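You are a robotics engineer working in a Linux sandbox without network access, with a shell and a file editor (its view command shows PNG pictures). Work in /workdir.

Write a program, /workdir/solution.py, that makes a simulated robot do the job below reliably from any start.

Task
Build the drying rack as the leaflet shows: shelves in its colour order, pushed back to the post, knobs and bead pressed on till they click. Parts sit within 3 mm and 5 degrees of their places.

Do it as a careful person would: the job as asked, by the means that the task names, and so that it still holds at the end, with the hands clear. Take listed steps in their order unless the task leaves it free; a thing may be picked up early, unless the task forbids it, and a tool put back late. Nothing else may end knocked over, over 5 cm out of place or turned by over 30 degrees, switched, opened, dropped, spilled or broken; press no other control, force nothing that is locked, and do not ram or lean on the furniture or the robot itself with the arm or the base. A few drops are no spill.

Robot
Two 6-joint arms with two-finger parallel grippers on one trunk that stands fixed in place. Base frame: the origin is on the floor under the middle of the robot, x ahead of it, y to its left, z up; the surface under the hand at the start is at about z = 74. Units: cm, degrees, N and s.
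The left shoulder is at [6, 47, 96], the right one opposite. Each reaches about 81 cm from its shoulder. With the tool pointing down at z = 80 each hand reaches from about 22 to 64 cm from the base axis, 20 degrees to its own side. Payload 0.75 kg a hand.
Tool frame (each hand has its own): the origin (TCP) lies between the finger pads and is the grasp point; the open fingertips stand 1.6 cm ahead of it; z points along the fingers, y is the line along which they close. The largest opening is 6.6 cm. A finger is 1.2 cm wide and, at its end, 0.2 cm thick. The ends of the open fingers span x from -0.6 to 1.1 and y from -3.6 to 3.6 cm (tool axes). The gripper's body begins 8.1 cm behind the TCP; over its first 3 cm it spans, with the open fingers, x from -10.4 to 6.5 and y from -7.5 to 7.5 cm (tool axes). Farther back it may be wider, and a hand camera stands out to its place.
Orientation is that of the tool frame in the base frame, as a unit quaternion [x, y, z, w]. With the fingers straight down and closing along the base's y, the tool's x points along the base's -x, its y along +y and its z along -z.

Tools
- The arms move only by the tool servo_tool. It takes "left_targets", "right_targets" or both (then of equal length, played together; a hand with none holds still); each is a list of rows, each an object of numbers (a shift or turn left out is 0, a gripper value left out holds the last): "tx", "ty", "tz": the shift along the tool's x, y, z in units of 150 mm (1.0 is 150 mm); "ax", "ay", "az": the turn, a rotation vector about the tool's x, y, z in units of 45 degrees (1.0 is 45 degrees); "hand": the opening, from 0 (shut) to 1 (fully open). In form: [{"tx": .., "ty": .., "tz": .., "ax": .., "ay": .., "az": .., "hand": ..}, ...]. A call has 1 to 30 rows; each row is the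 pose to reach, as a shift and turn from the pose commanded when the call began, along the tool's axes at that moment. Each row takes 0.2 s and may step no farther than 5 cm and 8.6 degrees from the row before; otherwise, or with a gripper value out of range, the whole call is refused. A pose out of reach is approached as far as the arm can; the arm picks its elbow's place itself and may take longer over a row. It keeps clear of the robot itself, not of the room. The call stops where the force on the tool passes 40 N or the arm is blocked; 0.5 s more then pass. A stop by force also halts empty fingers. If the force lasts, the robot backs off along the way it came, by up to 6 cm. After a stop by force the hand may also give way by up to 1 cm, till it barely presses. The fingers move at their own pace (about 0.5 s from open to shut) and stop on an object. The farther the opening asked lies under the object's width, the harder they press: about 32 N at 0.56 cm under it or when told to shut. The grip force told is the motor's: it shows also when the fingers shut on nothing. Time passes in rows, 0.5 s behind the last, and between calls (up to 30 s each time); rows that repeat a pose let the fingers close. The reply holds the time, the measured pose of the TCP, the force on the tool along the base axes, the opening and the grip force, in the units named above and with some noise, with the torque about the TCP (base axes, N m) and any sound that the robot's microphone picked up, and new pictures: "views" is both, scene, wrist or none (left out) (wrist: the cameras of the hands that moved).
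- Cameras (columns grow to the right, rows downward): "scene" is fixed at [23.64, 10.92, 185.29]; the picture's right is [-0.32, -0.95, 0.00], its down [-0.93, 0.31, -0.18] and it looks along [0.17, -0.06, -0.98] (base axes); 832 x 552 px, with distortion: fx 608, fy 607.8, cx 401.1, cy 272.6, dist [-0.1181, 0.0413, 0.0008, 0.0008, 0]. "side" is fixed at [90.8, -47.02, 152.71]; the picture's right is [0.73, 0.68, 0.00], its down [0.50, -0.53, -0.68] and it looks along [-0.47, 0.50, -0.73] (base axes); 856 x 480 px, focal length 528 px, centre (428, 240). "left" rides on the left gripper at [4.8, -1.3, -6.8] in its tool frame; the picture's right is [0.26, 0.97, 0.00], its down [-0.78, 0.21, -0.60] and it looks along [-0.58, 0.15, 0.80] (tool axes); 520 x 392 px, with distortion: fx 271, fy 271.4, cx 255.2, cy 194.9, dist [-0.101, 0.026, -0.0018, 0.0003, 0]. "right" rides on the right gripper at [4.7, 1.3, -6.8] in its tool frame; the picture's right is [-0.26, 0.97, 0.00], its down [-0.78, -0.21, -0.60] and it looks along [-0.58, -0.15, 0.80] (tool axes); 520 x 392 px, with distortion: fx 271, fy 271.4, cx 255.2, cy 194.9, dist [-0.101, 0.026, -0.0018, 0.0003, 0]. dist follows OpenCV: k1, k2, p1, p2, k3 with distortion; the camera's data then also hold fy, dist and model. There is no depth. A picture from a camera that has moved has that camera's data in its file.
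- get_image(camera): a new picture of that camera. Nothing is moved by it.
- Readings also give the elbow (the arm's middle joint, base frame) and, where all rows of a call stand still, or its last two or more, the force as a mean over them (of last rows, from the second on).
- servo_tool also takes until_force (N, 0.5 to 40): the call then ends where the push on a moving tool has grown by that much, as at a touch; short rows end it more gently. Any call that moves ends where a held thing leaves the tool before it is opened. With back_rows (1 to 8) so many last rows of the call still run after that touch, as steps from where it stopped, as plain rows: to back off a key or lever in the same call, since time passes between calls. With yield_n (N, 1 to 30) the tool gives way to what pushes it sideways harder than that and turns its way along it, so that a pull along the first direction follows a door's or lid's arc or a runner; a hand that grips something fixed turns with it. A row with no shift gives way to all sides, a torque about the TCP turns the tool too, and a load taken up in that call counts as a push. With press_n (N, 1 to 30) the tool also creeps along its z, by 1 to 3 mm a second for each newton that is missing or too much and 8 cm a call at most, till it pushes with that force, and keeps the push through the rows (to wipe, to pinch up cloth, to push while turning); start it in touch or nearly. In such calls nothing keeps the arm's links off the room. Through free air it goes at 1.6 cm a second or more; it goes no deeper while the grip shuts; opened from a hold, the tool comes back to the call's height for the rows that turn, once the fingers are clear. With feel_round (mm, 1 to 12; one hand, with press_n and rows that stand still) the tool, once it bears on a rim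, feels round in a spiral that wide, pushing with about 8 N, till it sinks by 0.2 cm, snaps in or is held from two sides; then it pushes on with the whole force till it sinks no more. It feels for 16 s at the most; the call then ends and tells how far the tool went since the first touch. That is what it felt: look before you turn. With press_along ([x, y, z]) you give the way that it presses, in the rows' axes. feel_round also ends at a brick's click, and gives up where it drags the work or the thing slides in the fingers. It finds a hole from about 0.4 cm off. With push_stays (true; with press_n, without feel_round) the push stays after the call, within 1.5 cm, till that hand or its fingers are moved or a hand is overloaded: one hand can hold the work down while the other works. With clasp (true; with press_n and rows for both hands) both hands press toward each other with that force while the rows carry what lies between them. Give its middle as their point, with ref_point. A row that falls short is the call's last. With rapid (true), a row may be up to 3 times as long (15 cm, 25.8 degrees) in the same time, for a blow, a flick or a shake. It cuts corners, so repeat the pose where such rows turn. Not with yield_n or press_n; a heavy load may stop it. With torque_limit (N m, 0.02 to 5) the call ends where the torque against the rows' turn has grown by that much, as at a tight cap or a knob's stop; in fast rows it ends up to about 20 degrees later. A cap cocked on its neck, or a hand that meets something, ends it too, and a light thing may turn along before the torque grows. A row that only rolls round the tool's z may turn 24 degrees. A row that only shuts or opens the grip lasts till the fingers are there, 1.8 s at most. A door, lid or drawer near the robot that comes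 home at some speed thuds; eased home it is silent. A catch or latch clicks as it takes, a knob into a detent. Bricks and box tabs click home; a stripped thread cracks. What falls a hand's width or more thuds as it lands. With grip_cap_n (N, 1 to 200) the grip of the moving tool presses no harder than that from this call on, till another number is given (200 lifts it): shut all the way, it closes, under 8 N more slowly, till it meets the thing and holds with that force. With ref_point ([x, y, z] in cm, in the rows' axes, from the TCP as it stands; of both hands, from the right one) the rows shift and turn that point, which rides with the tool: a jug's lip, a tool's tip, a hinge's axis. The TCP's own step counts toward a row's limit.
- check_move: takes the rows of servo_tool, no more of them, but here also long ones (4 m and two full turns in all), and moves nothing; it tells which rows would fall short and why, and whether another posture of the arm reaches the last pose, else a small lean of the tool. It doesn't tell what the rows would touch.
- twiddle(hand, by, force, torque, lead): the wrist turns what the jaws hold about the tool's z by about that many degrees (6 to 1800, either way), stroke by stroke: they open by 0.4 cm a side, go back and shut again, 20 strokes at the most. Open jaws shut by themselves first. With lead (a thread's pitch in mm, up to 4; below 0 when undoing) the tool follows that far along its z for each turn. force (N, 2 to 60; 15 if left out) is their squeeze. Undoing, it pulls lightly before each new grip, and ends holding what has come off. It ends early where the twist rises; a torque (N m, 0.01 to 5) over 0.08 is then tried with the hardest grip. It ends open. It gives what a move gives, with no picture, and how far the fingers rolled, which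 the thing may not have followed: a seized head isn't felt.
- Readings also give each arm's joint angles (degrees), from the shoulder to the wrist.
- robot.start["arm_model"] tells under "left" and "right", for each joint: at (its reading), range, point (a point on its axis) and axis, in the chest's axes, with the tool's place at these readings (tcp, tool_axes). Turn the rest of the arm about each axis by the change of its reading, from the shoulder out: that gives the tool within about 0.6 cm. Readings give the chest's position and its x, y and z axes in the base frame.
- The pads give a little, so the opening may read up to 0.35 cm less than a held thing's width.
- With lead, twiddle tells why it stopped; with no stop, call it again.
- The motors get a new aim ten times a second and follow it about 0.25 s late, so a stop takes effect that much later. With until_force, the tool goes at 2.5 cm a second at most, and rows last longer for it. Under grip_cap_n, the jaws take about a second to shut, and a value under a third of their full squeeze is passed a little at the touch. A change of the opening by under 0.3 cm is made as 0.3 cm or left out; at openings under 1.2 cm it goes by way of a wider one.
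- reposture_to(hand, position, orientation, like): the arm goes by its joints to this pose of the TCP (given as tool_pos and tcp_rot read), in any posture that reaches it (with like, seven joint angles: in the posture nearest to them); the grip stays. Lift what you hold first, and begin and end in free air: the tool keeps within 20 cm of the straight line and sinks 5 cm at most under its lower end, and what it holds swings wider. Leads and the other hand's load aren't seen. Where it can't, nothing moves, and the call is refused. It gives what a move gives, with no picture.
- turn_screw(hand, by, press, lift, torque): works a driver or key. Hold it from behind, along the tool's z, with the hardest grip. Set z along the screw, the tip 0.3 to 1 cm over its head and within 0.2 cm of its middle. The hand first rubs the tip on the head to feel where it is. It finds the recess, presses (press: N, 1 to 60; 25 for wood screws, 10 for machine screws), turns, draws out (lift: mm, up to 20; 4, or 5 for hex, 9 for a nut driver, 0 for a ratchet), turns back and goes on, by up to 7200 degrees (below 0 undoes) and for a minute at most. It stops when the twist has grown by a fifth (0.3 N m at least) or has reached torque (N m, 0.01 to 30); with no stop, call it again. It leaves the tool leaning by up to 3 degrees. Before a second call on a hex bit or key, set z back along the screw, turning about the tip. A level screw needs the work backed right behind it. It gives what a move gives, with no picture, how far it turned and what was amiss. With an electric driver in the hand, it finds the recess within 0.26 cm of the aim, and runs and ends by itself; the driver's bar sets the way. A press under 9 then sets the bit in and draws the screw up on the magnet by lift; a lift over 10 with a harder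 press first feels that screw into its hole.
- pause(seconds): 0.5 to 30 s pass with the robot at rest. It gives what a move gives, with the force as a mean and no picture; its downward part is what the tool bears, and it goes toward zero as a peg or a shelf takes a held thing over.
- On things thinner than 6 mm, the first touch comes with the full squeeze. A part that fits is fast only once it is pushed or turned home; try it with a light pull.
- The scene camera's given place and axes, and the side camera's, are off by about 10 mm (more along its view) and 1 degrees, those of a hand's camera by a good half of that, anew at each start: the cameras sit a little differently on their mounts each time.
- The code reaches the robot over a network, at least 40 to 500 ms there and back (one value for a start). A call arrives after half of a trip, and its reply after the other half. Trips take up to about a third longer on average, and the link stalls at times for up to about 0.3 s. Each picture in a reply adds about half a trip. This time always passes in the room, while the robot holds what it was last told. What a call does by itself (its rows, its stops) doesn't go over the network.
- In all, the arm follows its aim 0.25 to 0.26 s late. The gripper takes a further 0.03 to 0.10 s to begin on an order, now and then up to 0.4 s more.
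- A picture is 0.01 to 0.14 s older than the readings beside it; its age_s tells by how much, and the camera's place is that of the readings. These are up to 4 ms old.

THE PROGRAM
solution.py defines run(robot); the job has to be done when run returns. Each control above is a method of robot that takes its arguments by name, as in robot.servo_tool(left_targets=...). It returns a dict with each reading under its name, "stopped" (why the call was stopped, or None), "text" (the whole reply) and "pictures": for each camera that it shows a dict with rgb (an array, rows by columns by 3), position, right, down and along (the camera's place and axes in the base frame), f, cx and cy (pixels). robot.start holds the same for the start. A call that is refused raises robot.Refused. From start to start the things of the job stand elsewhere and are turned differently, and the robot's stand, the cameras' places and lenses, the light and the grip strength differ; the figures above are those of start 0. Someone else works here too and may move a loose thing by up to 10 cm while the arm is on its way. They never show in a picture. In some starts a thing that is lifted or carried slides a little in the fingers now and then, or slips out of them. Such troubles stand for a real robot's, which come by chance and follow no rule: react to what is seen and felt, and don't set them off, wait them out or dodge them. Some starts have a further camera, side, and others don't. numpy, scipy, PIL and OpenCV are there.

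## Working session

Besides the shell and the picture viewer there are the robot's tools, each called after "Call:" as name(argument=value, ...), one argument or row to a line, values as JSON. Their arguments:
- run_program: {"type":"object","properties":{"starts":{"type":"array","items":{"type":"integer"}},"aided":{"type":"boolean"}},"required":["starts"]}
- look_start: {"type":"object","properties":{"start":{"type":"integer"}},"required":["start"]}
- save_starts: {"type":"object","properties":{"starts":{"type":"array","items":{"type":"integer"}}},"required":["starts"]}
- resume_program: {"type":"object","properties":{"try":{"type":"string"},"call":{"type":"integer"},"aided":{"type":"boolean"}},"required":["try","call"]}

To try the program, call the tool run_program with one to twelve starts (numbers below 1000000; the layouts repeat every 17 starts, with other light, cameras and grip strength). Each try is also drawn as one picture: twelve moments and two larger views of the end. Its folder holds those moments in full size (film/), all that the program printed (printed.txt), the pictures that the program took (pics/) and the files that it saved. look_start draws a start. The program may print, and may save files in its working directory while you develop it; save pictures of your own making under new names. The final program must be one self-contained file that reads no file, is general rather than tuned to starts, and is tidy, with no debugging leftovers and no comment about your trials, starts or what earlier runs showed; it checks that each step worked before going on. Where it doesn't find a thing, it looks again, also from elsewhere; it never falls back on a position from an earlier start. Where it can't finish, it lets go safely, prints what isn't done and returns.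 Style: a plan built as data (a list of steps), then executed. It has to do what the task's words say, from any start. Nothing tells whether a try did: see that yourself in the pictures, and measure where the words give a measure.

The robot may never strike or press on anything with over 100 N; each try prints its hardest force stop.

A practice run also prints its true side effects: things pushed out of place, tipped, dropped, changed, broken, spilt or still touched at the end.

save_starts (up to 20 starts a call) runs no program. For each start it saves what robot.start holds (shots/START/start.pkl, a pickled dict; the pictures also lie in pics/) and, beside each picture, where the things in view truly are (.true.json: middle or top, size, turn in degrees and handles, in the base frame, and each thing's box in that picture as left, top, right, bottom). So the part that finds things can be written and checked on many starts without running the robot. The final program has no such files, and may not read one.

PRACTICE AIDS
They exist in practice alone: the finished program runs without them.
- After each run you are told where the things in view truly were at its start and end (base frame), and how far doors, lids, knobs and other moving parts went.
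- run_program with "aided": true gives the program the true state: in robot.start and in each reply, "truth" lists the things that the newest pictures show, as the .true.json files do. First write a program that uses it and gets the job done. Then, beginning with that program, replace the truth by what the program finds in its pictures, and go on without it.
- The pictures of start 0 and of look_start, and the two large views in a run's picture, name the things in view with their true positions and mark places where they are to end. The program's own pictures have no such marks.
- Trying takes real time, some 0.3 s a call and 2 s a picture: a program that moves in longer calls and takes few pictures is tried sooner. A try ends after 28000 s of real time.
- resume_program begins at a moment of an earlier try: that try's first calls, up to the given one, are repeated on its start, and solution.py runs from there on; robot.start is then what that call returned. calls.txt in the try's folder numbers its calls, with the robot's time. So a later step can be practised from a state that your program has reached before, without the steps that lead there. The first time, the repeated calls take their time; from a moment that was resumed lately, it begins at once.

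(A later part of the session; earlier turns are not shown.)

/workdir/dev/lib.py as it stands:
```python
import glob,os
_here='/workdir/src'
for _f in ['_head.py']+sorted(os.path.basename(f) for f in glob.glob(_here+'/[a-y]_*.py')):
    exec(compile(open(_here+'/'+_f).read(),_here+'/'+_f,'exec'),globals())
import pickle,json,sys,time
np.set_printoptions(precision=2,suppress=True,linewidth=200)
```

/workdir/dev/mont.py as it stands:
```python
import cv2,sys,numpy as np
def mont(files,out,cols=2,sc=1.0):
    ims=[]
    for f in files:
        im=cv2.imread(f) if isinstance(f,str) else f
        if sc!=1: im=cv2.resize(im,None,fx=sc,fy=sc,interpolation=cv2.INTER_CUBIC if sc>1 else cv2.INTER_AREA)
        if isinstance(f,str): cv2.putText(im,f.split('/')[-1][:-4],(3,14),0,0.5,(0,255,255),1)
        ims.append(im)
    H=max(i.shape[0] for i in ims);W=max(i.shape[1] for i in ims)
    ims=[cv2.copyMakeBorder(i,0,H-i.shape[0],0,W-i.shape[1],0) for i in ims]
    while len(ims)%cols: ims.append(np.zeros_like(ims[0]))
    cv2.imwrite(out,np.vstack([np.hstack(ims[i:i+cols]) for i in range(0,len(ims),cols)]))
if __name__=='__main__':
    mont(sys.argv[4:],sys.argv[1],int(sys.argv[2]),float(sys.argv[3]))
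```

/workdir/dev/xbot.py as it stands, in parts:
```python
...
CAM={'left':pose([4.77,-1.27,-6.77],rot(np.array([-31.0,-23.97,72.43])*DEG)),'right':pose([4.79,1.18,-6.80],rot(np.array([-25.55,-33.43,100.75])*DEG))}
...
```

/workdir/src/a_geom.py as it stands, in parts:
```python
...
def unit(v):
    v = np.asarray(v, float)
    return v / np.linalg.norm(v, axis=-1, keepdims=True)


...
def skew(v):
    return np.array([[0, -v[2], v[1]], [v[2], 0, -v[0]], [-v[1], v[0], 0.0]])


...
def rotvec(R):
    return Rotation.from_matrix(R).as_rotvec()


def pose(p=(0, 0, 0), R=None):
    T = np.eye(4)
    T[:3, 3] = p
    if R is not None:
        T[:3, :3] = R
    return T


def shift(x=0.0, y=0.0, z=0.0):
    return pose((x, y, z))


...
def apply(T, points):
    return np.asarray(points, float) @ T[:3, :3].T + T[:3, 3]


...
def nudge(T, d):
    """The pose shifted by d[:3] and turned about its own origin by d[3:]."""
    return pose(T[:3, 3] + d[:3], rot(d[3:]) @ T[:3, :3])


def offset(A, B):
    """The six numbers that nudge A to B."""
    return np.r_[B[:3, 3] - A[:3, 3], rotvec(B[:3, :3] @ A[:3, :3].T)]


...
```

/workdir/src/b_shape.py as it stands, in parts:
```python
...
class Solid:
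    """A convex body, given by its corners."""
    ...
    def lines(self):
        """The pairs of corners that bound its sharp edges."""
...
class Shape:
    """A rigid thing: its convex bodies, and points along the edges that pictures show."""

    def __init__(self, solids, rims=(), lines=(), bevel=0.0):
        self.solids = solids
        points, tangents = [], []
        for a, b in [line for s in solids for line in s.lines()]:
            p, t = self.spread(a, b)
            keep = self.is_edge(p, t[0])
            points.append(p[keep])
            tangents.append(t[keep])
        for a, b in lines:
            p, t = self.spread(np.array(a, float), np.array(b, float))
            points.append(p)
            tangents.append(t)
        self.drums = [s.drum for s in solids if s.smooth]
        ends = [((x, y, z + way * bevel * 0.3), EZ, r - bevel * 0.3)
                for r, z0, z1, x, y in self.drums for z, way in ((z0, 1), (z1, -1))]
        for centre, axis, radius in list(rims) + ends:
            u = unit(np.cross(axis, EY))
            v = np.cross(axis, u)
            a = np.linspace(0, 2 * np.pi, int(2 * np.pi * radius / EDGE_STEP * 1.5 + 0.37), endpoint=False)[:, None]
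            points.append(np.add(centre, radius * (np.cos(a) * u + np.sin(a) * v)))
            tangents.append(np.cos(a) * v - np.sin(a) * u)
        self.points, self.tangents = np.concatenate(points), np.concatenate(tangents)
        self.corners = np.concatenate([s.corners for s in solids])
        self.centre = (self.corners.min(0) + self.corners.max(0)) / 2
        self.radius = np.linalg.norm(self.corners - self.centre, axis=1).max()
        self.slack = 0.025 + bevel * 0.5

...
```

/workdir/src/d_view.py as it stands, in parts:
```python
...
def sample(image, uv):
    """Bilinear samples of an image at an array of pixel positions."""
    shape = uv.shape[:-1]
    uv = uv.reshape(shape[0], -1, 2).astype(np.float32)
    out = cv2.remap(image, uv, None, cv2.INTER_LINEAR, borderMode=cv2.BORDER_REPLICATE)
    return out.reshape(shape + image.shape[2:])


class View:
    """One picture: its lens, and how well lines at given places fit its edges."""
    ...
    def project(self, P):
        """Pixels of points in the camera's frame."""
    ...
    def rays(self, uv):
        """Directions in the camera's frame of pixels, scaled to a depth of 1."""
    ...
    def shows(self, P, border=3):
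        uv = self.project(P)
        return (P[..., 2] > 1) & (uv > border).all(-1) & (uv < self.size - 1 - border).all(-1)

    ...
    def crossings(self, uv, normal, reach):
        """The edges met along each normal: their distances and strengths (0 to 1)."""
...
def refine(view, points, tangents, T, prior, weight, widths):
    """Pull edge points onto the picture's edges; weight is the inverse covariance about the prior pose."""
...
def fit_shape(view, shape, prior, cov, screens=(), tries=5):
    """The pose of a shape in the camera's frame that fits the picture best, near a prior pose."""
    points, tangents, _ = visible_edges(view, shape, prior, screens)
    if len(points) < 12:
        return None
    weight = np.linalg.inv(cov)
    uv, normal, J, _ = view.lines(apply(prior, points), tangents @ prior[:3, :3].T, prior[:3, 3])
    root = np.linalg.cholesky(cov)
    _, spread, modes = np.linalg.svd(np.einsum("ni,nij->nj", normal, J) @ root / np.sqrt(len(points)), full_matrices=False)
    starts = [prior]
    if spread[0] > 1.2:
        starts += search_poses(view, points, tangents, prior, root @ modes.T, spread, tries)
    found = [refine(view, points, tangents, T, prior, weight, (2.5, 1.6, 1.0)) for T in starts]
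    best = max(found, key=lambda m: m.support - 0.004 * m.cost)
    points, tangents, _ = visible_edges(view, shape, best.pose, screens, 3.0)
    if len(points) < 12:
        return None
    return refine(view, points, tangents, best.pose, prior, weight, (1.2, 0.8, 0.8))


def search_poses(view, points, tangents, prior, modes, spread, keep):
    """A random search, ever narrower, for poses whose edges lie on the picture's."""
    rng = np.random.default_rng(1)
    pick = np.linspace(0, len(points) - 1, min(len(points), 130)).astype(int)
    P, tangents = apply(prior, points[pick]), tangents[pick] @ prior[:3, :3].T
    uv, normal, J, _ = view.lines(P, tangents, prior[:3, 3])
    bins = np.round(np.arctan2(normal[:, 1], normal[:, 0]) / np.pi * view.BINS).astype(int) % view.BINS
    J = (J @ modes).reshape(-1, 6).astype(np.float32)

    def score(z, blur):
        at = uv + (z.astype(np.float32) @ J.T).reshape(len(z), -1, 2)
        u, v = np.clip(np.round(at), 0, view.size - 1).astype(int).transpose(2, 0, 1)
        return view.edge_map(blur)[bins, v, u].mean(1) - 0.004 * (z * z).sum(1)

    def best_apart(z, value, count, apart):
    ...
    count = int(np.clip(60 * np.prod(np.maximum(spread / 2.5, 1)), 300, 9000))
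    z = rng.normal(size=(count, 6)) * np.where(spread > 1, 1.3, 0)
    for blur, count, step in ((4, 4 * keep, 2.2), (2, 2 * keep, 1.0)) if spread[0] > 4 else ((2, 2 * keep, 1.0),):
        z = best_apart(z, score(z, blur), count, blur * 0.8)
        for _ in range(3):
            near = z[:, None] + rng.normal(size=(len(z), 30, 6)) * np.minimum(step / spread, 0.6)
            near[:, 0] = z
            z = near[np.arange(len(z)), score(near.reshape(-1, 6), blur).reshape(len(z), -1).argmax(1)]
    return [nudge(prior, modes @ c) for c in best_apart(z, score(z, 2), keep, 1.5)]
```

Call:
run_program(
  starts=[1,2,3,4,10,7],
)

```text
start 1: the program ran to its end; ended at 11 s after 5 calls; force stops 0; side effects: none; picture: runs/005_start1/film.png
truly, at the start (base frame, cm): rack base middle [48.2, 3.7, 75.0], turned 75.0 degrees; side panel middle [49.0, 43.1, 85.4], turned -90.0 degrees; side panel middle [49.0, -39.1, 85.4], turned 90.0 degrees; stop post middle [45.5, 19.5, 82.1], turned -90.0 degrees; yoke middle [51.8, -25.0, 76.0], turned -90.0 degrees; handle rod middle [52.1, 27.9, 76.1], turned 0.0 degrees; slatted shelf middle [32.2, 23.7, 75.5], turned -90.0 degrees; slatted shelf middle [32.2, -34.3, 75.5], turned -90.0 degrees; slatted shelf middle [32.2, 38.3, 75.5], turned -90.0 degrees; slatted shelf middle [32.2, -19.7, 75.5], turned -90.0 degrees; end bead middle [45.1, -15.5, 75.7], turned -180.0 degrees; shelf knob middle [47.4, 39.1, 75.5], turned 27.0 degrees; shelf knob middle [35.4, -8.8, 74.9], turned 170.0 degrees; shelf knob middle [56.5, 22.7, 75.2], turned -134.0 degrees; shelf knob middle [35.9, -44.3, 74.9], turned 0.0 degrees; rack board middle [39.0, -27.0, 75.1], turned -90.0 degrees
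truly, at the end (base frame, cm): rack base middle [48.2, 3.7, 75.0], turned 75.0 degrees; side panel middle [49.0, 43.1, 85.4], turned -90.0 degrees; side panel middle [49.0, -39.1, 85.4], turned 90.0 degrees; stop post middle [45.5, 19.5, 82.1], turned -90.0 degrees; yoke middle [51.8, -25.0, 76.0], turned -90.0 degrees; handle rod middle [52.1, 27.9, 76.1], turned 0.0 degrees; slatted shelf middle [32.2, 23.7, 75.5], turned -90.0 degrees; slatted shelf middle [32.2, -34.3, 75.5], turned -90.0 degrees; slatted shelf middle [32.2, 38.3, 75.5], turned -90.0 degrees; slatted shelf middle [32.2, -19.7, 75.5], turned -90.0 degrees; end bead middle [45.1, -15.5, 75.7], turned -180.0 degrees; shelf knob middle [47.4, 39.1, 75.5], turned 27.0 degrees; shelf knob middle [35.4, -8.8, 74.9], turned 170.0 degrees; shelf knob middle [56.5, 22.7, 75.2], turned -134.0 degrees; shelf knob middle [35.9, -44.3, 74.9], turned 0.0 degrees; rack board middle [39.0, -27.0, 75.1], turned -90.0 degrees
[(6.6, 6.6, 0.0, 1.4), (4.61, 4.61, 0.0, 3.6), (3.0, 3.0, 0.1, 5.8), (1.7, 1.7, 0.1, 8.0), (0.0, 0.0, 25.1, 10.4)] 4.393979787826538 00:34:07

start 2: the program ran to its end; ended at 7 s after 5 calls; force stops 0; side effects: none; picture: runs/005_start2/film.png
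truly, at the start (base frame, cm): rack base middle [44.8, 6.2, 75.0], turned 25.0 degrees; side panel middle [54.0, 48.1, 85.4], turned -90.0 degrees; side panel middle [54.0, -34.1, 85.4], turned 90.0 degrees; stop post middle [50.5, 24.5, 82.1], turned -90.0 degrees; yoke middle [56.8, -20.0, 76.0], turned -90.0 degrees; handle rod middle [57.1, 32.9, 76.1], turned 0.0 degrees; slatted shelf middle [37.2, 28.7, 75.5], turned -90.0 degrees; slatted shelf middle [37.2, -29.3, 75.5], turned -90.0 degrees; slatted shelf middle [37.0, 47.7, 75.5], turned -29.0 degrees; slatted shelf middle [37.2, -14.7, 75.5], turned -90.0 degrees; end bead middle [50.1, -10.5, 75.7], turned -180.0 degrees; shelf knob middle [62.2, 39.1, 75.0], turned 90.0 degrees; shelf knob middle [50.0, -18.0, 75.5], turned 90.0 degrees; shelf knob middle [51.4, 39.9, 75.5], turned -62.0 degrees; shelf knob middle [48.9, -23.8, 75.5], turned 118.0 degrees; rack board middle [44.0, 36.0, 75.1], turned -90.0 degrees
truly, at the end (base frame, cm): rack base middle [44.8, 6.2, 75.0], turned 25.0 degrees; side panel middle [54.0, 48.1, 85.4], turned -90.0 degrees; side panel middle [54.0, -34.1, 85.4], turned 90.0 degrees; stop post middle [50.5, 24.5, 82.1], turned -90.0 degrees; yoke middle [56.8, -20.0, 76.0], turned -90.0 degrees; handle rod middle [57.1, 32.9, 76.1], turned 0.0 degrees; slatted shelf middle [37.2, 28.7, 75.5], turned -90.0 degrees; slatted shelf middle [37.2, -29.3, 75.5], turned -90.0 degrees; slatted shelf middle [37.0, 47.7, 75.5], turned -29.0 degrees; slatted shelf middle [37.2, -14.7, 75.5], turned -90.0 degrees; end bead middle [50.1, -10.5, 75.7], turned -180.0 degrees; shelf knob middle [62.2, 39.1, 75.0], turned 90.0 degrees; shelf knob middle [50.0, -18.0, 75.5], turned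 90.0 degrees; shelf knob middle [51.4, 39.9, 75.5], turned -62.0 degrees; shelf knob middle [48.9, -23.8, 75.5], turned 118.0 degrees; rack board middle [44.0, 36.0, 75.1], turned -90.0 degrees
[(6.6, 6.6, 0.1, 1.2), (4.6, 4.6, 0.0, 2.7), (3.0, 3.0, 0.1, 4.1), (1.7, 1.7, 0.0, 5.6), (0.0, 0.0, 20.7, 7.2)] 3.3298869132995605 00:34:27

start 3: the program ran to its end; ended at 9 s after 5 calls; force stops 0; side effects: none; picture: runs/005_start3/film.png
truly, at the start (base frame, cm): rack base middle [46.5, 12.6, 75.0], turned 178.0 degrees; side panel middle [54.0, 53.1, 85.4], turned -90.0 degrees; side panel middle [54.0, -29.1, 85.4], turned 90.0 degrees; stop post middle [50.5, 29.5, 82.1], turned -90.0 degrees; yoke middle [56.8, -15.0, 76.0], turned -90.0 degrees; handle rod middle [57.1, 37.9, 76.1], turned 0.0 degrees; slatted shelf middle [37.2, 33.7, 75.5], turned -90.0 degrees; slatted shelf middle [37.2, -24.3, 75.5], turned -90.0 degrees; slatted shelf middle [36.0, 56.8, 75.5], turned 91.0 degrees; slatted shelf middle [36.6, -4.9, 75.5], turned -178.0 degrees; end bead middle [50.1, -5.5, 75.7], turned -180.0 degrees; shelf knob middle [63.2, 36.9, 74.9], turned 53.0 degrees; shelf knob middle [53.9, -1.3, 75.3], turned -67.0 degrees; shelf knob middle [77.0, 51.4, 74.9], turned -135.0 degrees; shelf knob middle [55.1, -34.6, 74.9], turned 7.0 degrees; rack board middle [44.0, 41.0, 75.1], turned -90.0 degrees
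truly, at the end (base frame, cm): rack base middle [46.5, 12.6, 75.0], turned 178.0 degrees; side panel middle [54.0, 53.1, 85.4], turned -90.0 degrees; side panel middle [54.0, -29.1, 85.4], turned 90.0 degrees; stop post middle [50.5, 29.5, 82.1], turned -90.0 degrees; yoke middle [56.8, -15.0, 76.0], turned -90.0 degrees; handle rod middle [57.1, 37.9, 76.1], turned 0.0 degrees; slatted shelf middle [37.2, 33.7, 75.5], turned -90.0 degrees; slatted shelf middle [37.2, -24.3, 75.5], turned -90.0 degrees; slatted shelf middle [36.0, 56.8, 75.5], turned 91.0 degrees; slatted shelf middle [36.6, -4.9, 75.5], turned -178.0 degrees; end bead middle [50.1, -5.5, 75.7], turned -180.0 degrees; shelf knob middle [63.2, 36.9, 74.9], turned 53.0 degrees; shelf knob middle [53.9, -1.3, 75.3], turned -67.0 degrees; shelf knob middle [77.0, 51.4, 74.9], turned -135.0 degrees; shelf knob middle [55.1, -34.6, 74.9], turned 7.0 degrees; rack board middle [44.0, 41.0, 75.1], turned -90.0 degrees
[(6.6, 6.6, 0.0, 1.3), (4.6, 4.6, 0.1, 3.0), (3.0, 3.0, 0.1, 4.7), (1.7, 1.7, 0.2, 6.5), (0.0, 0.0, 24.1, 8.2)] 3.7018353939056396 00:34:07

start 4: the program ran to its end; ended at 7 s after 5 calls; force stops 0; side effects: none; picture: runs/005_start4/film.png
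truly, at the start (base frame, cm): rack base middle [40.5, 7.5, 75.0], turned 22.0 degrees; side panel middle [49.0, 48.1, 85.4], turned -90.0 degrees; side panel middle [49.0, -34.1, 85.4], turned 90.0 degrees; stop post middle [45.5, 24.5, 82.1], turned -90.0 degrees; yoke middle [51.8, -20.0, 76.0], turned -90.0 degrees; handle rod middle [52.1, 32.9, 76.1], turned 0.0 degrees; slatted shelf middle [32.2, 28.7, 75.5], turned -90.0 degrees; slatted shelf middle [34.0, -40.3, 75.4], turned -23.0 degrees; slatted shelf middle [29.5, 52.5, 75.5], turned 176.0 degrees; slatted shelf middle [28.5, -13.2, 75.5], turned -4.0 degrees; end bead middle [45.1, -10.5, 75.7], turned -180.0 degrees; shelf knob middle [63.3, 38.9, 74.9], turned 38.0 degrees; shelf knob middle [37.7, -19.1, 75.5], turned 104.0 degrees; shelf knob middle [68.9, 32.5, 74.9], turned 83.0 degrees; shelf knob middle [31.0, -28.2, 75.5], turned 166.0 degrees; rack board middle [39.0, 36.0, 75.1], turned -90.0 degrees
truly, at the end (base frame, cm): rack base middle [40.5, 7.5, 75.0], turned 22.0 degrees; side panel middle [49.0, 48.1, 85.4], turned -90.0 degrees; side panel middle [49.0, -34.1, 85.4], turned 90.0 degrees; stop post middle [45.5, 24.5, 82.1], turned -90.0 degrees; yoke middle [51.8, -20.0, 76.0], turned -90.0 degrees; handle rod middle [52.1, 32.9, 76.1], turned 0.0 degrees; slatted shelf middle [32.2, 28.7, 75.5], turned -90.0 degrees; slatted shelf middle [34.0, -40.3, 75.4], turned -23.0 degrees; slatted shelf middle [29.5, 52.5, 75.5], turned 176.0 degrees; slatted shelf middle [28.5, -13.2, 75.5], turned -4.0 degrees; end bead middle [45.1, -10.5, 75.7], turned -180.0 degrees; shelf knob middle [63.3, 38.9, 74.9], turned 38.0 degrees; shelf knob middle [37.7, -19.1, 75.5], turned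 104.0 degrees; shelf knob middle [68.9, 32.5, 74.9], turned 83.0 degrees; shelf knob middle [31.0, -28.2, 75.5], turned 166.0 degrees; rack board middle [39.0, 36.0, 75.1], turned -90.0 degrees
[(6.6, 6.6, 0.0, 1.2), (4.6, 4.6, 0.2, 2.7), (3.0, 3.0, 0.0, 4.2), (1.7, 1.7, 0.0, 5.8), (0.0, 0.0, 24.5, 7.3)] 2.663863182067871 00:34:31

start 10: the program ran to its end; ended at 7 s after 5 calls; force stops 0; side effects: none; picture: runs/005_start10/film.png
truly, at the start (base frame, cm): rack base middle [52.6, -4.9, 75.0], turned 10.0 degrees; side panel middle [54.0, 38.1, 85.4], turned -90.0 degrees; side panel middle [54.0, -44.1, 85.4], turned 90.0 degrees; stop post middle [50.5, 14.5, 82.1], turned -90.0 degrees; yoke middle [56.8, -30.0, 76.0], turned -90.0 degrees; handle rod middle [57.1, 22.9, 76.1], turned 0.0 degrees; slatted shelf middle [40.2, 17.3, 75.5], turned -171.0 degrees; slatted shelf middle [37.2, -39.3, 75.5], turned -90.0 degrees; slatted shelf middle [37.2, 33.3, 75.5], turned -90.0 degrees; slatted shelf middle [37.2, -24.7, 75.5], turned -90.0 degrees; end bead middle [50.1, -20.5, 75.7], turned -180.0 degrees; shelf knob middle [61.9, 33.8, 74.9], turned 72.0 degrees; shelf knob middle [64.1, -19.3, 74.9], turned 2.0 degrees; shelf knob middle [52.5, 18.4, 75.5], turned 52.0 degrees; shelf knob middle [40.4, -49.7, 74.9], turned 127.0 degrees; rack board middle [44.0, -32.0, 75.1], turned -90.0 degrees
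truly, at the end (base frame, cm): rack base middle [52.6, -4.9, 75.0], turned 10.0 degrees; side panel middle [54.0, 38.1, 85.4], turned -90.0 degrees; side panel middle [54.0, -44.1, 85.4], turned 90.0 degrees; stop post middle [50.5, 14.5, 82.1], turned -90.0 degrees; yoke middle [56.8, -30.0, 76.0], turned -90.0 degrees; handle rod middle [57.1, 22.9, 76.1], turned 0.0 degrees; slatted shelf middle [40.2, 17.3, 75.5], turned -171.0 degrees; slatted shelf middle [37.2, -39.3, 75.5], turned -90.0 degrees; slatted shelf middle [37.2, 33.3, 75.5], turned -90.0 degrees; slatted shelf middle [37.2, -24.7, 75.5], turned -90.0 degrees; end bead middle [50.1, -20.5, 75.7], turned -180.0 degrees; shelf knob middle [61.9, 33.8, 74.9], turned 72.0 degrees; shelf knob middle [64.1, -19.3, 74.9], turned 2.0 degrees; shelf knob middle [52.5, 18.4, 75.5], turned 52.0 degrees; shelf knob middle [40.4, -49.7, 74.9], turned 127.0 degrees; rack board middle [44.0, -32.0, 75.1], turned -90.0 degrees
[(6.6, 6.6, 0.1, 1.2), (4.6, 4.6, 0.1, 2.6), (2.99, 2.99, 0.1, 4.0), (1.69, 1.69, 0.0, 5.4), (0.0, 0.0, 25.9, 6.9)] 2.6993744373321533 00:34:04

start 7: the program ran to its end; ended at 9 s after 5 calls; force stops 0; side effects: none; picture: runs/005_start7/film.png
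truly, at the start (base frame, cm): rack base middle [54.6, -2.6, 75.0], turned -92.0 degrees; side panel middle [54.6, 39.6, 85.4], turned -88.0 degrees; side panel middle [54.0, -44.1, 85.4], turned 90.0 degrees; stop post middle [52.0, 15.9, 82.1], turned -88.0 degrees; yoke middle [56.8, -30.0, 76.0], turned -90.0 degrees; handle rod middle [58.3, 24.5, 76.1], turned 2.0 degrees; slatted shelf middle [35.2, 14.3, 75.5], turned -3.0 degrees; slatted shelf middle [38.8, -42.9, 75.5], turned -157.0 degrees; slatted shelf middle [38.6, 34.7, 75.5], turned 148.0 degrees; slatted shelf middle [37.2, -24.7, 75.5], turned -90.0 degrees; end bead middle [50.1, -20.5, 75.7], turned -180.0 degrees; shelf knob middle [52.6, 27.7, 75.5], turned -98.0 degrees; shelf knob middle [50.3, -16.0, 75.2], turned -6.0 degrees; shelf knob middle [58.6, 36.1, 75.5], turned -66.0 degrees; shelf knob middle [50.0, -36.0, 75.5], turned 90.0 degrees; rack board middle [45.1, 27.1, 75.1], turned -88.0 degrees
truly, at the end (base frame, cm): rack base middle [54.6, -2.6, 75.0], turned -92.0 degrees; side panel middle [54.6, 39.6, 85.4], turned -88.0 degrees; side panel middle [54.0, -44.1, 85.4], turned 90.0 degrees; stop post middle [52.0, 15.9, 82.1], turned -88.0 degrees; yoke middle [56.8, -30.0, 76.0], turned -90.0 degrees; handle rod middle [58.3, 24.5, 76.1], turned 2.0 degrees; slatted shelf middle [35.2, 14.3, 75.5], turned -3.0 degrees; slatted shelf middle [38.8, -42.9, 75.5], turned -157.0 degrees; slatted shelf middle [38.6, 34.7, 75.5], turned 148.0 degrees; slatted shelf middle [37.2, -24.7, 75.5], turned -90.0 degrees; end bead middle [50.1, -20.5, 75.7], turned -180.0 degrees; shelf knob middle [52.6, 27.7, 75.5], turned -98.0 degrees; shelf knob middle [50.3, -16.0, 75.2],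 turned -6.0 degrees; shelf knob middle [58.6, 36.1, 75.5], turned -66.0 degrees; shelf knob middle [50.0, -36.0, 75.5], turned 90.0 degrees; rack board middle [45.1, 27.1, 75.1], turned -88.0 degrees
[(6.61, 6.61, 0.1, 1.3), (4.59, 4.59, 0.0, 3.0), (3.0, 3.0, 0.2, 4.8), (1.71, 1.71, 0.0, 6.6), (0.0, 0.0, 26.0, 8.3)] 2.9768173694610596 00:34:05
```

```bash
cd /workdir/dev; cat > fing.py <<'EOF'
from xbot import *
from mont import mont
from scipy.optimize import least_squares
# lines of the finger (inner face) as functions of parameters
names=['x0','x1','a','b','slope','y0','dx','tip','th','ths']
P0=np.array([-0.6,0.6,0.22,0.33,0.0,0.0,0.0,1.6,0.2,0.2])
def pts(P,w):
    x0,x1,a,b,slope,y0,dx,tip,th,ths=P
    out=[];tan=[]
    for s in(-1,1):
        d=np.linspace(0.15,5,22)
        def f(x,dd,o=0): return np.c_[x+s*dx,s*(w/2+y0+slope*dd+o),tip-dd]
        A=f(x0-a*d,d); out.append(A); tan.append(np.tile(unit(A[1]-A[0]),(len(A),1)))
        A=f(np.linspace(x0+0.15,x1-0.15,10),np.zeros(10)); out.append(A); tan.append(np.tile(EX,(10,1)))
        d=np.linspace(0.15,3,14)
        A=f(x1+b*d,d,th+ths*d); out.append(A); tan.append(np.tile(unit(A[1]-A[0]),(len(A),1)))
        A=f(x1+b*d,d); out.append(A); tan.append(np.tile(unit(A[1]-A[0]),(len(A),1)))
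    return np.concatenate(out),np.concatenate(tan)
if __name__=='__main__':
  G=[]
  for s in (1,2,3,4,10,7):
    st,log=pickle.load(open(f'/workdir/runs/005_start{s}/log.pkl','rb'))
    for h in SIDE: G.append((h,[(View(r['pictures'][h]),r[h+'_grip_width']) for _,_,r in log[:4]]))
  for k in (0,5,6,8,9,11,12,13,14,15,16):
    d=pickle.load(open(f'/workdir/shots/{k}/start.pkl','rb'))
    for h in SIDE: G.append((h,[(View(d['pictures'][h]),6.6)]))
  P=P0.copy(); E=np.zeros((len(G),6))
  cov=np.diag([0.4]*3+[0.6*DEG]*3)**2
  class Sh:
      slack=0
      def __init__(s,p,t): s.p,s.t=p,t
      def outline(s,e): return s.p,s.t
      def hides(s,e,p,m): return np.zeros(len(p),bool)
  def Tof(g,e): return inv(CAM[G[g][0]]@pose(e[:3],rot(e[3:])))
  for g,(h,vs) in enumerate(G):
    p,t=pts(P,6.6); v=vs[0][0]; T=inv(CAM[h]); ok=v.shows(apply(T,p)); p,t=p[ok],t[ok]
    W=np.linalg.inv(cov); root=np.linalg.cholesky(cov)
    uv,n,J,_=v.lines(apply(T,p),t@T[:3,:3].T,T[:3,3])
    _,sp,mo=np.linalg.svd(np.einsum('ni,nij->nj',n,J)@root/np.sqrt(len(p)),full_matrices=False)
    ms=[refine(v,p,t,S,T,W,(4,2.5,1.6)) for S in search_poses(v,p,t,T,root@mo.T,sp,8)]
    m=max(ms,key=lambda m:m.support); X=inv(CAM[h])@inv(m.pose); E[g]=np.r_[X[:3,3],rotvec(X[:3,:3])]
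  for width in (5,4,3,2,1.5,1,1,1):
    obs=[]
    for g,(h,vs) in enumerate(G):
        T=Tof(g,E[g])
        for v,w in vs:
            p,t=pts(P,w); Pc=apply(T,p); uv,n,J,_=v.lines(Pc,t@T[:3,:3].T,T[:3,3])
            pl,stg=v.crossings(uv,n,int(2.5*width+2)); near=stg*np.exp(-0.5*(pl/width)**2); sh=near/(near.sum(1,keepdims=True)+0.25)
            wt=sh.sum(1)*v.shows(Pc); tgt=(sh*pl).sum(1)/(sh.sum(1)+1e-9)
            obs.append((g,v,w,uv+n*tgt[:,None],n,np.sqrt(wt),near.max(1)[v.shows(Pc)].mean()))
    def res(x):
        P=x[:10]; E=x[10:].reshape(-1,6); r=[]
        Ts=[Tof(g,E[g]) for g in range(len(G))]
        c={}
        for g,v,w,uv,n,wt,_ in obs:
            if w not in c: c[w]=pts(P,w)[0]
            r.append(((v.project(apply(Ts[g],c[w]))-uv)*n).sum(1)*wt/1.0)
        return np.concatenate(r+[(E/([0.35]*3+[0.5*DEG]*3)).ravel(),(P-P0)/[.3,.3,1,1,.3,.2,.2,0.3,.3,1]])
    x=np.r_[P,E.ravel()]
    r0=res(x); Jm=np.zeros((len(r0),len(x)))
    for i in range(len(x)):
        x2=x.copy(); x2[i]+=1e-4; Jm[:,i]=(res(x2)-r0)/1e-4
    x=x-np.linalg.lstsq(Jm,r0,rcond=None)[0]; P=x[:10]; E=x[10:].reshape(-1,6)
    print(width,dict(zip(names,P.round(3).tolist())),np.mean([o[-1] for o in obs]),res(x).std())
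  print('mean',E.mean(0)*[1,1,1,57,57,57],'std',E.std(0)*[1,1,1,57,57,57]); print(E[:12]*[1,1,1,57,57,57])
  out=[]
  for g in (0,1):
    for v,w in G[g][1][::3]:
        im=cv2.resize((255*(v.rgb[...,::-1]/255.)**0.5).astype(np.uint8),None,fx=1.5,fy=1.5)
        for u,vv in (v.project(apply(Tof(g,E[g]),pts(P,w)[0]))+.5)*1.5-.5: cv2.circle(im,(int(round(u)),int(round(vv))),1,(0,255,0),-1)
        out.append(im[120:])
  mont(out,'/workdir/v/a.png',2,1)
EOF
time python3 fing.py
```

```text
5 {'x0': -0.141, 'x1': 0.895, 'a': 0.229, 'b': 0.319, 'slope': 0.01, 'y0': 0.068, 'dx': 0.004, 'tip': 1.8, 'th': 0.034, 'ths': 0.249} 0.7665940508288815 1.8535286667022206
4 {'x0': -0.141, 'x1': 0.866, 'a': 0.249, 'b': 0.304, 'slope': 0.025, 'y0': 0.074, 'dx': 0.006, 'tip': 1.906, 'th': -0.016, 'ths': 0.254} 0.7932977199975908 1.5617141258503762
3 {'x0': -0.136, 'x1': 0.877, 'a': 0.271, 'b': 0.294, 'slope': 0.04, 'y0': 0.062, 'dx': 0.006, 'tip': 1.904, 'th': -0.015, 'ths': 0.243} 0.7628595201716157 1.3088110972878864
2 {'x0': -0.129, 'x1': 0.897, 'a': 0.286, 'b': 0.287, 'slope': 0.05, 'y0': 0.047, 'dx': 0.004, 'tip': 1.873, 'th': -0.012, 'ths': 0.231} 0.690200781693826 1.0606879345318203
1.5 {'x0': -0.119, 'x1': 0.913, 'a': 0.297, 'b': 0.283, 'slope': 0.059, 'y0': 0.033, 'dx': 0.002, 'tip': 1.844, 'th': -0.016, 'ths': 0.223} 0.6445810978103435 0.8741281664908616
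1 {'x0': -0.112, 'x1': 0.922, 'a': 0.304, 'b': 0.281, 'slope': 0.065, 'y0': 0.023, 'dx': 0.001, 'tip': 1.828, 'th': -0.025, 'ths': 0.216} 0.5678151097862543 0.6346270695351942
1 {'x0': -0.111, 'x1': 0.928, 'a': 0.314, 'b': 0.279, 'slope': 0.072, 'y0': 0.018, 'dx': 0.001, 'tip': 1.82, 'th': -0.029, 'ths': 0.201} 0.5988178329176252 0.5935547061656224
1 {'x0': -0.114, 'x1': 0.93, 'a': 0.322, 'b': 0.278, 'slope': 0.077, 'y0': 0.016, 'dx': -0.001, 'tip': 1.82, 'th': -0.036, 'ths': 0.184} 0.6256537387687965 0.5690342738754322
mean [ 0.07 -0.   -0.01 -0.07  0.03 -0.08] std [0.36 0.47 0.59 0.63 0.92 0.78]
[[ 0.12  0.84 -0.87  0.94  0.04 -1.04]
 [ 0.46 -0.3  -0.24 -0.95 -0.76  0.58]
 [-0.35  0.22 -0.25  0.39  0.68 -0.71]
 [ 0.26 -0.27 -0.64  0.58 -0.78  0.47]
 [-0.49  0.52 -0.13  0.44 -0.02 -0.43]
 [ 0.47 -0.13  1.04 -1.32 -0.97 -0.4 ]
 [-0.45  0.1   0.28  0.58  1.06 -0.56]
 [ 0.51 -0.05 -1.15 -0.39 -0.91  0.44]
 [-0.16 -0.48  1.09 -1.25  1.23 -0.39]
 [ 0.36  0.67 -0.79  0.86 -0.79  0.91]
 [-0.18 -0.39 -0.35  0.64  0.59 -0.57]
 [ 0.21 -0.27 -0.14  0.18 -1.1   0.93]]
real	0m25.988s
user	0m27.011s
sys	0m2.155s
```

View /workdir/v/a.png

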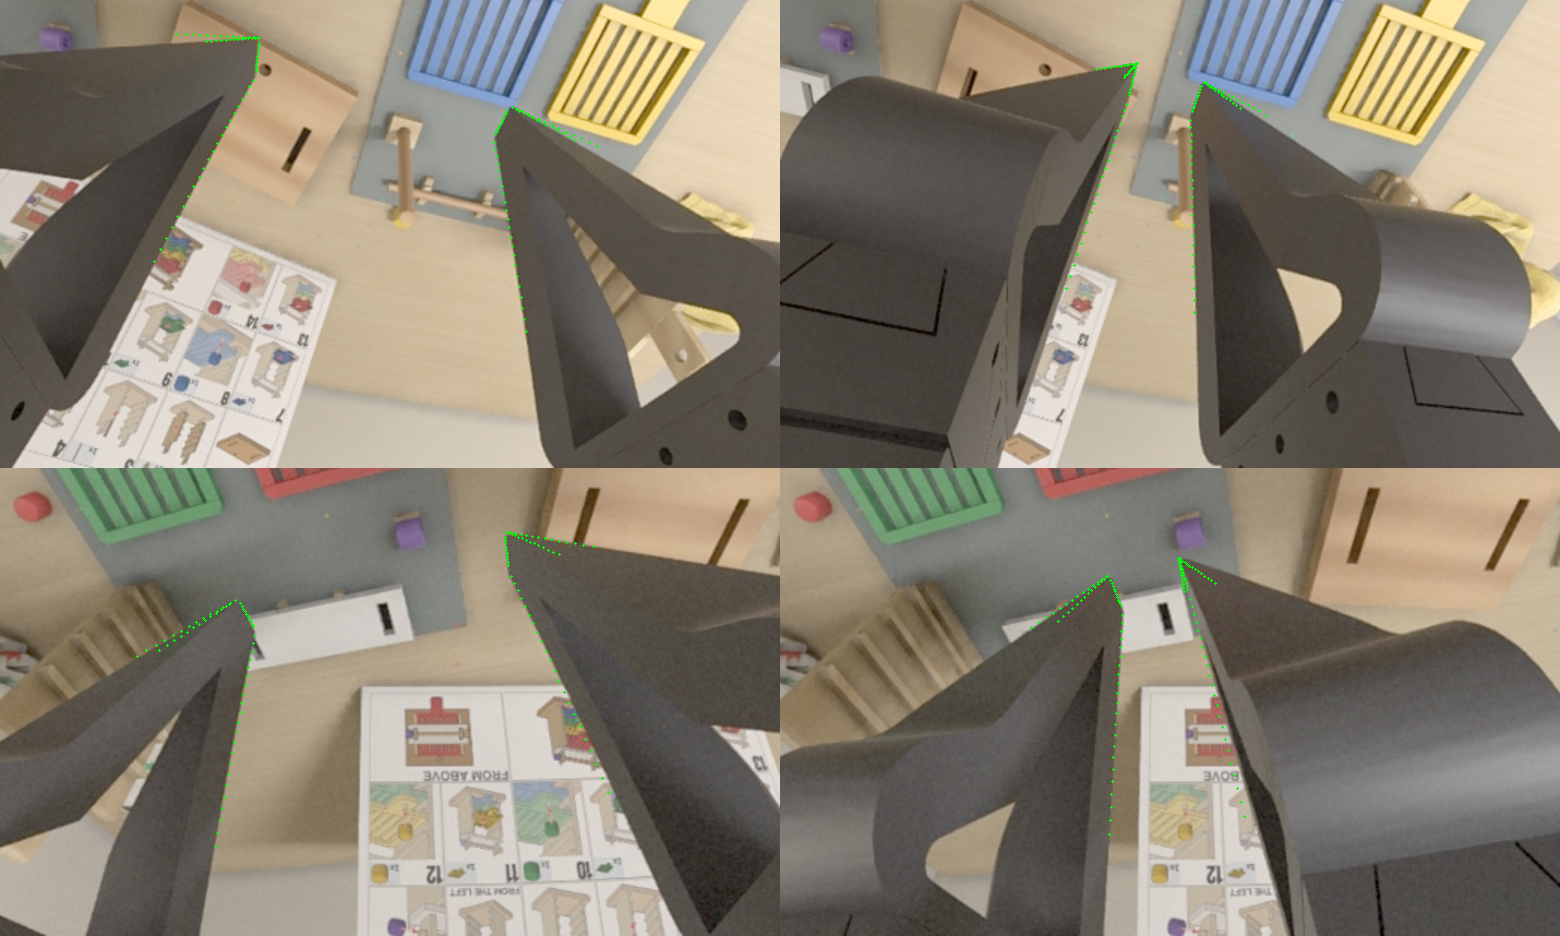

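```bash
cd /workdir/dev; python3 - <<'EOF'
s=open('fing.py').read()
s=s.replace("        A=f(x1+b*d,d); out.append(A); tan.append(np.tile(unit(A[1]-A[0]),(len(A),1)))\n","")
s=s.replace("P0=np.array([-0.6,0.6,0.22,0.33,0.0,0.0,0.0,1.6,0.2,0.2])","P0=np.array([-0.2,0.9,0.25,0.2,0.03,0.0,0.0,1.7,0.1,0.35])")
s=s.replace("for width in (5,4,3,2,1.5,1,1,1):","for width in (8,8,6,6,5,4,4,3,3,2,2,1.5,1,1,1,0.7):")
s=s.replace("pl,stg=v.crossings(uv,n,int(2.5*width+2));","pl,stg=v.crossings(uv,n,int(2.5*width+2)); q=uv[:,None]+pl[...,None]*n[:,None]; g1=sample(v.image,q+2.5*n[:,None]).max(-1); g2=sample(v.image,q-2.5*n[:,None]).max(-1); stg=stg*(np.maximum(g1,g2)>np.minimum(g1,g2)*1.5+12);")
s=s.replace("    print(width,","    if width<1.2: print(width,")
s=s.replace("print(E[:12]*[1,1,1,57,57,57])","print(np.array([o[-1] for o in obs]).round(1)); pickle.dump((P,E),open('fing.pkl','wb'))")
s=s.replace("out.append(im[120:])","out.append(im[120:450,100:680])")
open('fing.py','w').write(s)
EOF
time python3 fing.py
```

```text
1 {'x0': -0.114, 'x1': 0.871, 'a': 0.365, 'b': 0.198, 'slope': 0.102, 'y0': -0.001, 'dx': -0.001, 'tip': 1.749, 'th': 0.199, 'ths': 0.336} 0.901100460371626 0.23945228131969348
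1 {'x0': -0.114, 'x1': 0.871, 'a': 0.365, 'b': 0.198, 'slope': 0.102, 'y0': -0.001, 'dx': -0.001, 'tip': 1.748, 'th': 0.2, 'ths': 0.336} 0.9017924189436857 0.23840847844266919
1 {'x0': -0.113, 'x1': 0.871, 'a': 0.365, 'b': 0.198, 'slope': 0.102, 'y0': -0.001, 'dx': -0.001, 'tip': 1.748, 'th': 0.2, 'ths': 0.336} 0.9018776021457131 0.2380599172526988
0.7 {'x0': -0.113, 'x1': 0.871, 'a': 0.365, 'b': 0.198, 'slope': 0.102, 'y0': -0.001, 'dx': -0.001, 'tip': 1.747, 'th': 0.2, 'ths': 0.336} 0.8916574172874515 0.22620362850722714
mean [ 0.08 -0.01 -0.01 -0.03  0.03 -0.05] std [0.28 0.4  0.64 0.26 0.29 0.36]
[1.  1.  1.  1.  0.7 0.8 0.6 0.6 1.  1.  1.  0.9 0.9 0.9 0.8 0.9 0.9 0.9 0.9 0.8 0.9 0.9 0.8 0.8 0.9 0.9 0.9 0.9 0.9 0.9 0.9 0.8 0.9 0.9 1.  0.8 0.9 1.  0.8 0.8 0.9 0.9 1.  1.  0.9 0.9 0.9 0.9 0.9
 0.9 1.  0.9 0.9 0.9 0.9 0.7 0.9 0.8 0.9 0.9 1.  1.  1.  0.9 1.  0.9 0.9 0.9 0.9 0.8]
real	0m34.997s
user	0m38.596s
sys	0m1.659s
```

View /workdir/v/a.png

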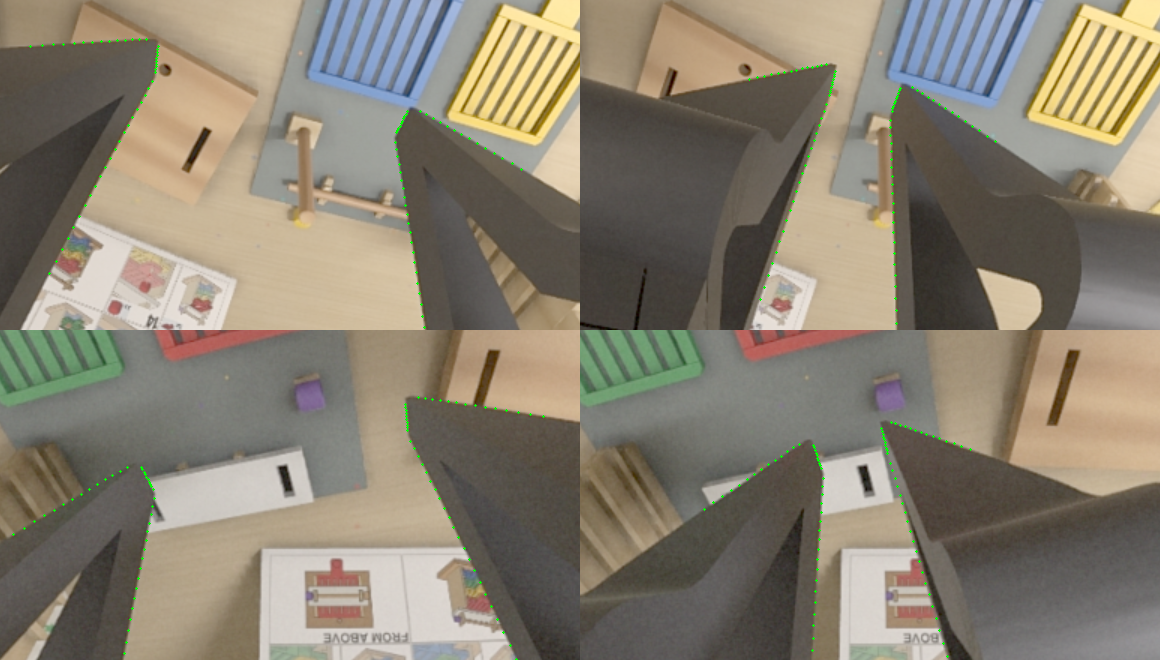

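```bash
cd /workdir; cat > src/c_hand.py <<'EOF'
# ---------------------------------------------------------------- the hand

OPEN = 6.6
TIP = 1.6
CAMERA_MOUNT = {
    "left": pose([4.77, -1.27, -6.85], rot(np.array([-31.0, -23.97, 72.43]) * DEG)),
    "right": pose([4.79, 1.18, -6.88], rot(np.array([-25.55, -33.43, 100.75]) * DEG)),
}


def finger_point(way, back, edge, outer=0):
    """A point of a shut finger, so far back from its tip, on its -x (0) or +x (1) edge."""
    x = (-0.11 - 0.365 * back, 0.87 + 0.198 * back)[edge]
    return x, way * (0.102 * back + outer * (0.2 + 0.336 * back)), TIP - 0.07 * 0 - back


def finger_shape(way):
    wedge = Solid([finger_point(way, b, e, o) for b in (0, 8) for e in (0, 1) for o in (0, 1)], True)
    knuckle = Solid([(x, way * y, z) for x, z in ((1.7, -2.7), (2.5, -3.3), (2.9, -4.2), (2.9, -7), (0, -7))
                     for y in (0.6, 3.0)], True)
    shape = Shape([], lines=[(finger_point(way, 0.15, 0), finger_point(way, 5, 0)),
                             (finger_point(way, 0.15, 1, 1), finger_point(way, 3, 1, 1))]
                  + [(finger_point(way, 0, 0), finger_point(way, 0, 1))] * 2, blank=[wedge, knuckle])
    return shape


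FINGERS = {way: finger_shape(way) for way in (-1, 1)}


def finger_screens(mount, opening):
    """The fingers as they stand before a hand's camera."""
    return [(FINGERS[way], inv(mount) @ shift(y=way * opening / 2), 0.12) for way in (-1, 1)]
EOF
python3 - <<'EOF'
s=open('/workdir/src/b_shape.py').read()
s=s.replace('''    def __init__(self, solids, rims=(), lines=(), bevel=0.0):
        self.solids = solids
''','''    def __init__(self, solids, rims=(), lines=(), blank=(), bevel=0.0):
        self.solids = list(solids) + list(blank)
''').replace("self.corners = np.concatenate([s.corners for s in solids])","self.corners = np.concatenate([s.corners for s in self.solids])")
open('/workdir/src/b_shape.py','w').write(s)
s=open('/workdir/src/c_hand.py').read().replace(" - 0.07 * 0","")
open('/workdir/src/c_hand.py','w').write(s)
EOF
cat >> src/d_view.py <<'EOF'


def find_mount(hand, shots):
    """Where a hand's camera truly sits, from its fingers in pictures given as (view, opening)."""
    nominal = inv(CAMERA_MOUNT[hand])
    lever = np.eye(6)
    lever[:3, 3:] = -skew(nominal[:3, 3])
    cov = lever @ np.diag([0.5, 0.5, 0.6] + [0.35 * DEG] * 3) ** 2 @ lever.T
    weight = np.linalg.inv(cov)
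    sets = []
    for view, opening in shots:
        points = np.concatenate([FINGERS[w].points + EY * w * opening / 2 for w in (-1, 1)])
        tangents = np.concatenate([FINGERS[w].tangents for w in (-1, 1)])
        keep = view.shows(apply(nominal, points), 12)
        sets.append((view, points[keep], tangents[keep]))
    view, points, tangents = sets[0]
    starts = search_poses(view, points, tangents, nominal, cov, 10)
    found = [refine(view, points, tangents, T, nominal, weight, (3, 2, 1.2, 0.8)) for T in starts]

    def worth(m):
        uv, normal, _, _ = view.lines(apply(m.pose, points), tangents @ m.pose[:3, :3].T, m.pose[:3, 3])
        sides = [sample(view.image, (uv + k * normal)[None])[0].max(1) for k in (-3, 3)]
        return m.support - 0.004 * m.cost - np.mean(np.minimum(*sides) > 80)

    best = max(found, key=worth)
    T = best.pose
    for _ in range(2):
        total, pull = weight.copy(), weight @ offset(T, nominal)
        for view, points, tangents in sets:
            m = refine(view, points, tangents, T, T, weight, (1.5, 0.8, 0.8))
            total += m.information
            pull += (m.information + weight) @ offset(T, m.pose)
        T = nudge(T, np.linalg.solve(total, pull))
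    return inv(T), best.support
EOF
python3 - <<'EOF'
s=open('/workdir/src/d_view.py').read()
old=s[s.index("    uv, normal, J, _ = view.lines(apply(prior, points), tangents @ prior[:3, :3].T, prior[:3, 3])\n    root"):s.index("    found = [refine(view, points, tangents, T, prior, weight, (2.5")]
s=s.replace(old,"    starts = search_poses(view, points, tangents, prior, cov, tries)\n")
s=s.replace("def search_poses(view, points, tangents, prior, modes, spread, keep):","def search_poses(view, points, tangents, prior, cov, keep):")
s=s.replace("""    bins = np.round(""","""    root = np.linalg.cholesky(cov)
    _, spread, modes = np.linalg.svd(np.einsum("ni,nij->nj", normal, J) @ root / np.sqrt(len(P)), full_matrices=False)
    if spread[0] < 1.2:
        return [prior]
    modes = root @ modes.T
    bins = np.round(""")
s=s.replace("    return [nudge(prior, modes @ c) for c in","    return [prior] + [nudge(prior, modes @ c) for c in")
open('/workdir/src/d_view.py','w').write(s)
EOF
cd dev; cat > t5.py <<'EOF'
from cad import *
from xbot import CAM
from mont import mont
P,E=pickle.load(open('fing.pkl','rb'))
g=0;out=[]
for s in (1,2,3,4,10,7):
    st,log=pickle.load(open(f'/workdir/runs/005_start{s}/log.pkl','rb'))
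    for h in SIDE:
        sh=[(View(r['pictures'][h]),r[h+'_grip_width']) for _,_,r in log[:4]]
        ref=shift(z=-0.147)@CAM[h]@pose(E[g][:3],rot(E[g][3:])); g+=1
        M1,s1=find_mount(h,sh[:1]); M2,s2=find_mount(h,sh[::2])
        tipc=apply(inv(ref),[0.4,0,1])
        print(s,h,round(s1,2),offset(ref,M1)*[1,1,1,57,57,57],apply(M1,tipc)-[.4,0,1],offset(ref,M2)*[1,1,1,57,57,57],apply(M2,tipc)-[.4,0,1])
        if s==1:
          for v,w in sh[1::2]:
            V,U=np.mgrid[0:392:2,0:520:2]; Pp=v.rays(np.stack([U,V],-1).reshape(-1,2))*30
            hid=np.zeros(len(Pp),bool)
            for o,pl,mg in finger_screens(M2,w): b=inv(pl); hid|=o.hides(b[:3,3],apply(b,Pp),mg)
            im=(255*(v.rgb[::2,::2,::-1]/255.)**0.5).astype(np.uint8); im[hid.reshape(U.shape),2]=200; out.append(im)
mont(out,'/workdir/v/a.png',4,1.3)
EOF
python3 t5.py
```

```text
1 left 0.98 [-0.02 -0.03 -0.01 -0.13  0.16 -0.07] [ 0. -0.  0.] [-0.01 -0.01 -0.02 -0.05  0.1  -0.05] [ 0.   -0.   -0.01]
1 right 0.87 [-0.    0.04  0.02  0.18 -0.07  0.14] [-0.01  0.01  0.01] [-0.    0.02  0.    0.09 -0.03  0.09] [-0.  0. -0.]
2 left 0.97 [ 0.    0.01 -0.01  0.06 -0.02  0.02] [ 0.   -0.   -0.01] [ 0.   -0.   -0.01  0.01  0.01 -0.03] [ 0.   -0.   -0.01]
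2 right 0.98 [ 0.03 -0.01  0.01 -0.04 -0.21 -0.03] [-0.01  0.   -0.01] [ 0.02  0.01  0.    0.01 -0.12  0.02] [-0.    0.   -0.01]
3 left 0.91 [-0.01 -0.03 -0.01 -0.08  0.06 -0.11] [ 0.   -0.01 -0.01] [-0.   -0.02 -0.01 -0.06  0.01 -0.07] [ 0.   -0.   -0.01]
3 right 0.97 [ 0.01  0.01  0.    0.03 -0.14  0.01] [-0.    0.   -0.01] [ 0.01  0.01 -0.    0.03 -0.12  0.03] [-0.    0.   -0.01]
4 left 0.95 [ 0.   -0.03  0.   -0.13 -0.06 -0.11] [-0.   -0.01 -0.01] [ 0.01 -0.02 -0.   -0.09 -0.05 -0.07] [ 0.   -0.   -0.01]
4 right 0.96 [ 0.01  0.01 -0.    0.   -0.06  0.01] [-0.    0.   -0.01] [ 0.01  0.   -0.01 -0.01 -0.03  0.01] [ 0.    0.   -0.01]
10 left 0.95 [ 0.01 -0.01 -0.   -0.04 -0.09 -0.04] [-0.   -0.   -0.01] [ 0.01 -0.   -0.01 -0.   -0.06 -0.01] [ 0.   -0.   -0.01]
10 right 0.95 [ 0.02  0.01 -0.01  0.07 -0.11 -0.01] [ 0.    0.   -0.02] [ 0.01  0.01 -0.    0.06 -0.08  0.  ] [ 0.    0.   -0.01]
7 left 0.97 [ 0.02  0.   -0.02  0.03 -0.09 -0.01] [ 0.   -0.   -0.02] [ 0.01 -0.01 -0.01 -0.01 -0.06 -0.04] [ 0.   -0.   -0.02]
7 right 0.93 [ 0.03  0.   -0.01 -0.   -0.17 -0.02] [ 0.    0.   -0.02] [ 0.02  0.01 -0.01  0.01 -0.12  0.  ] [ 0.    0.   -0.02]
```

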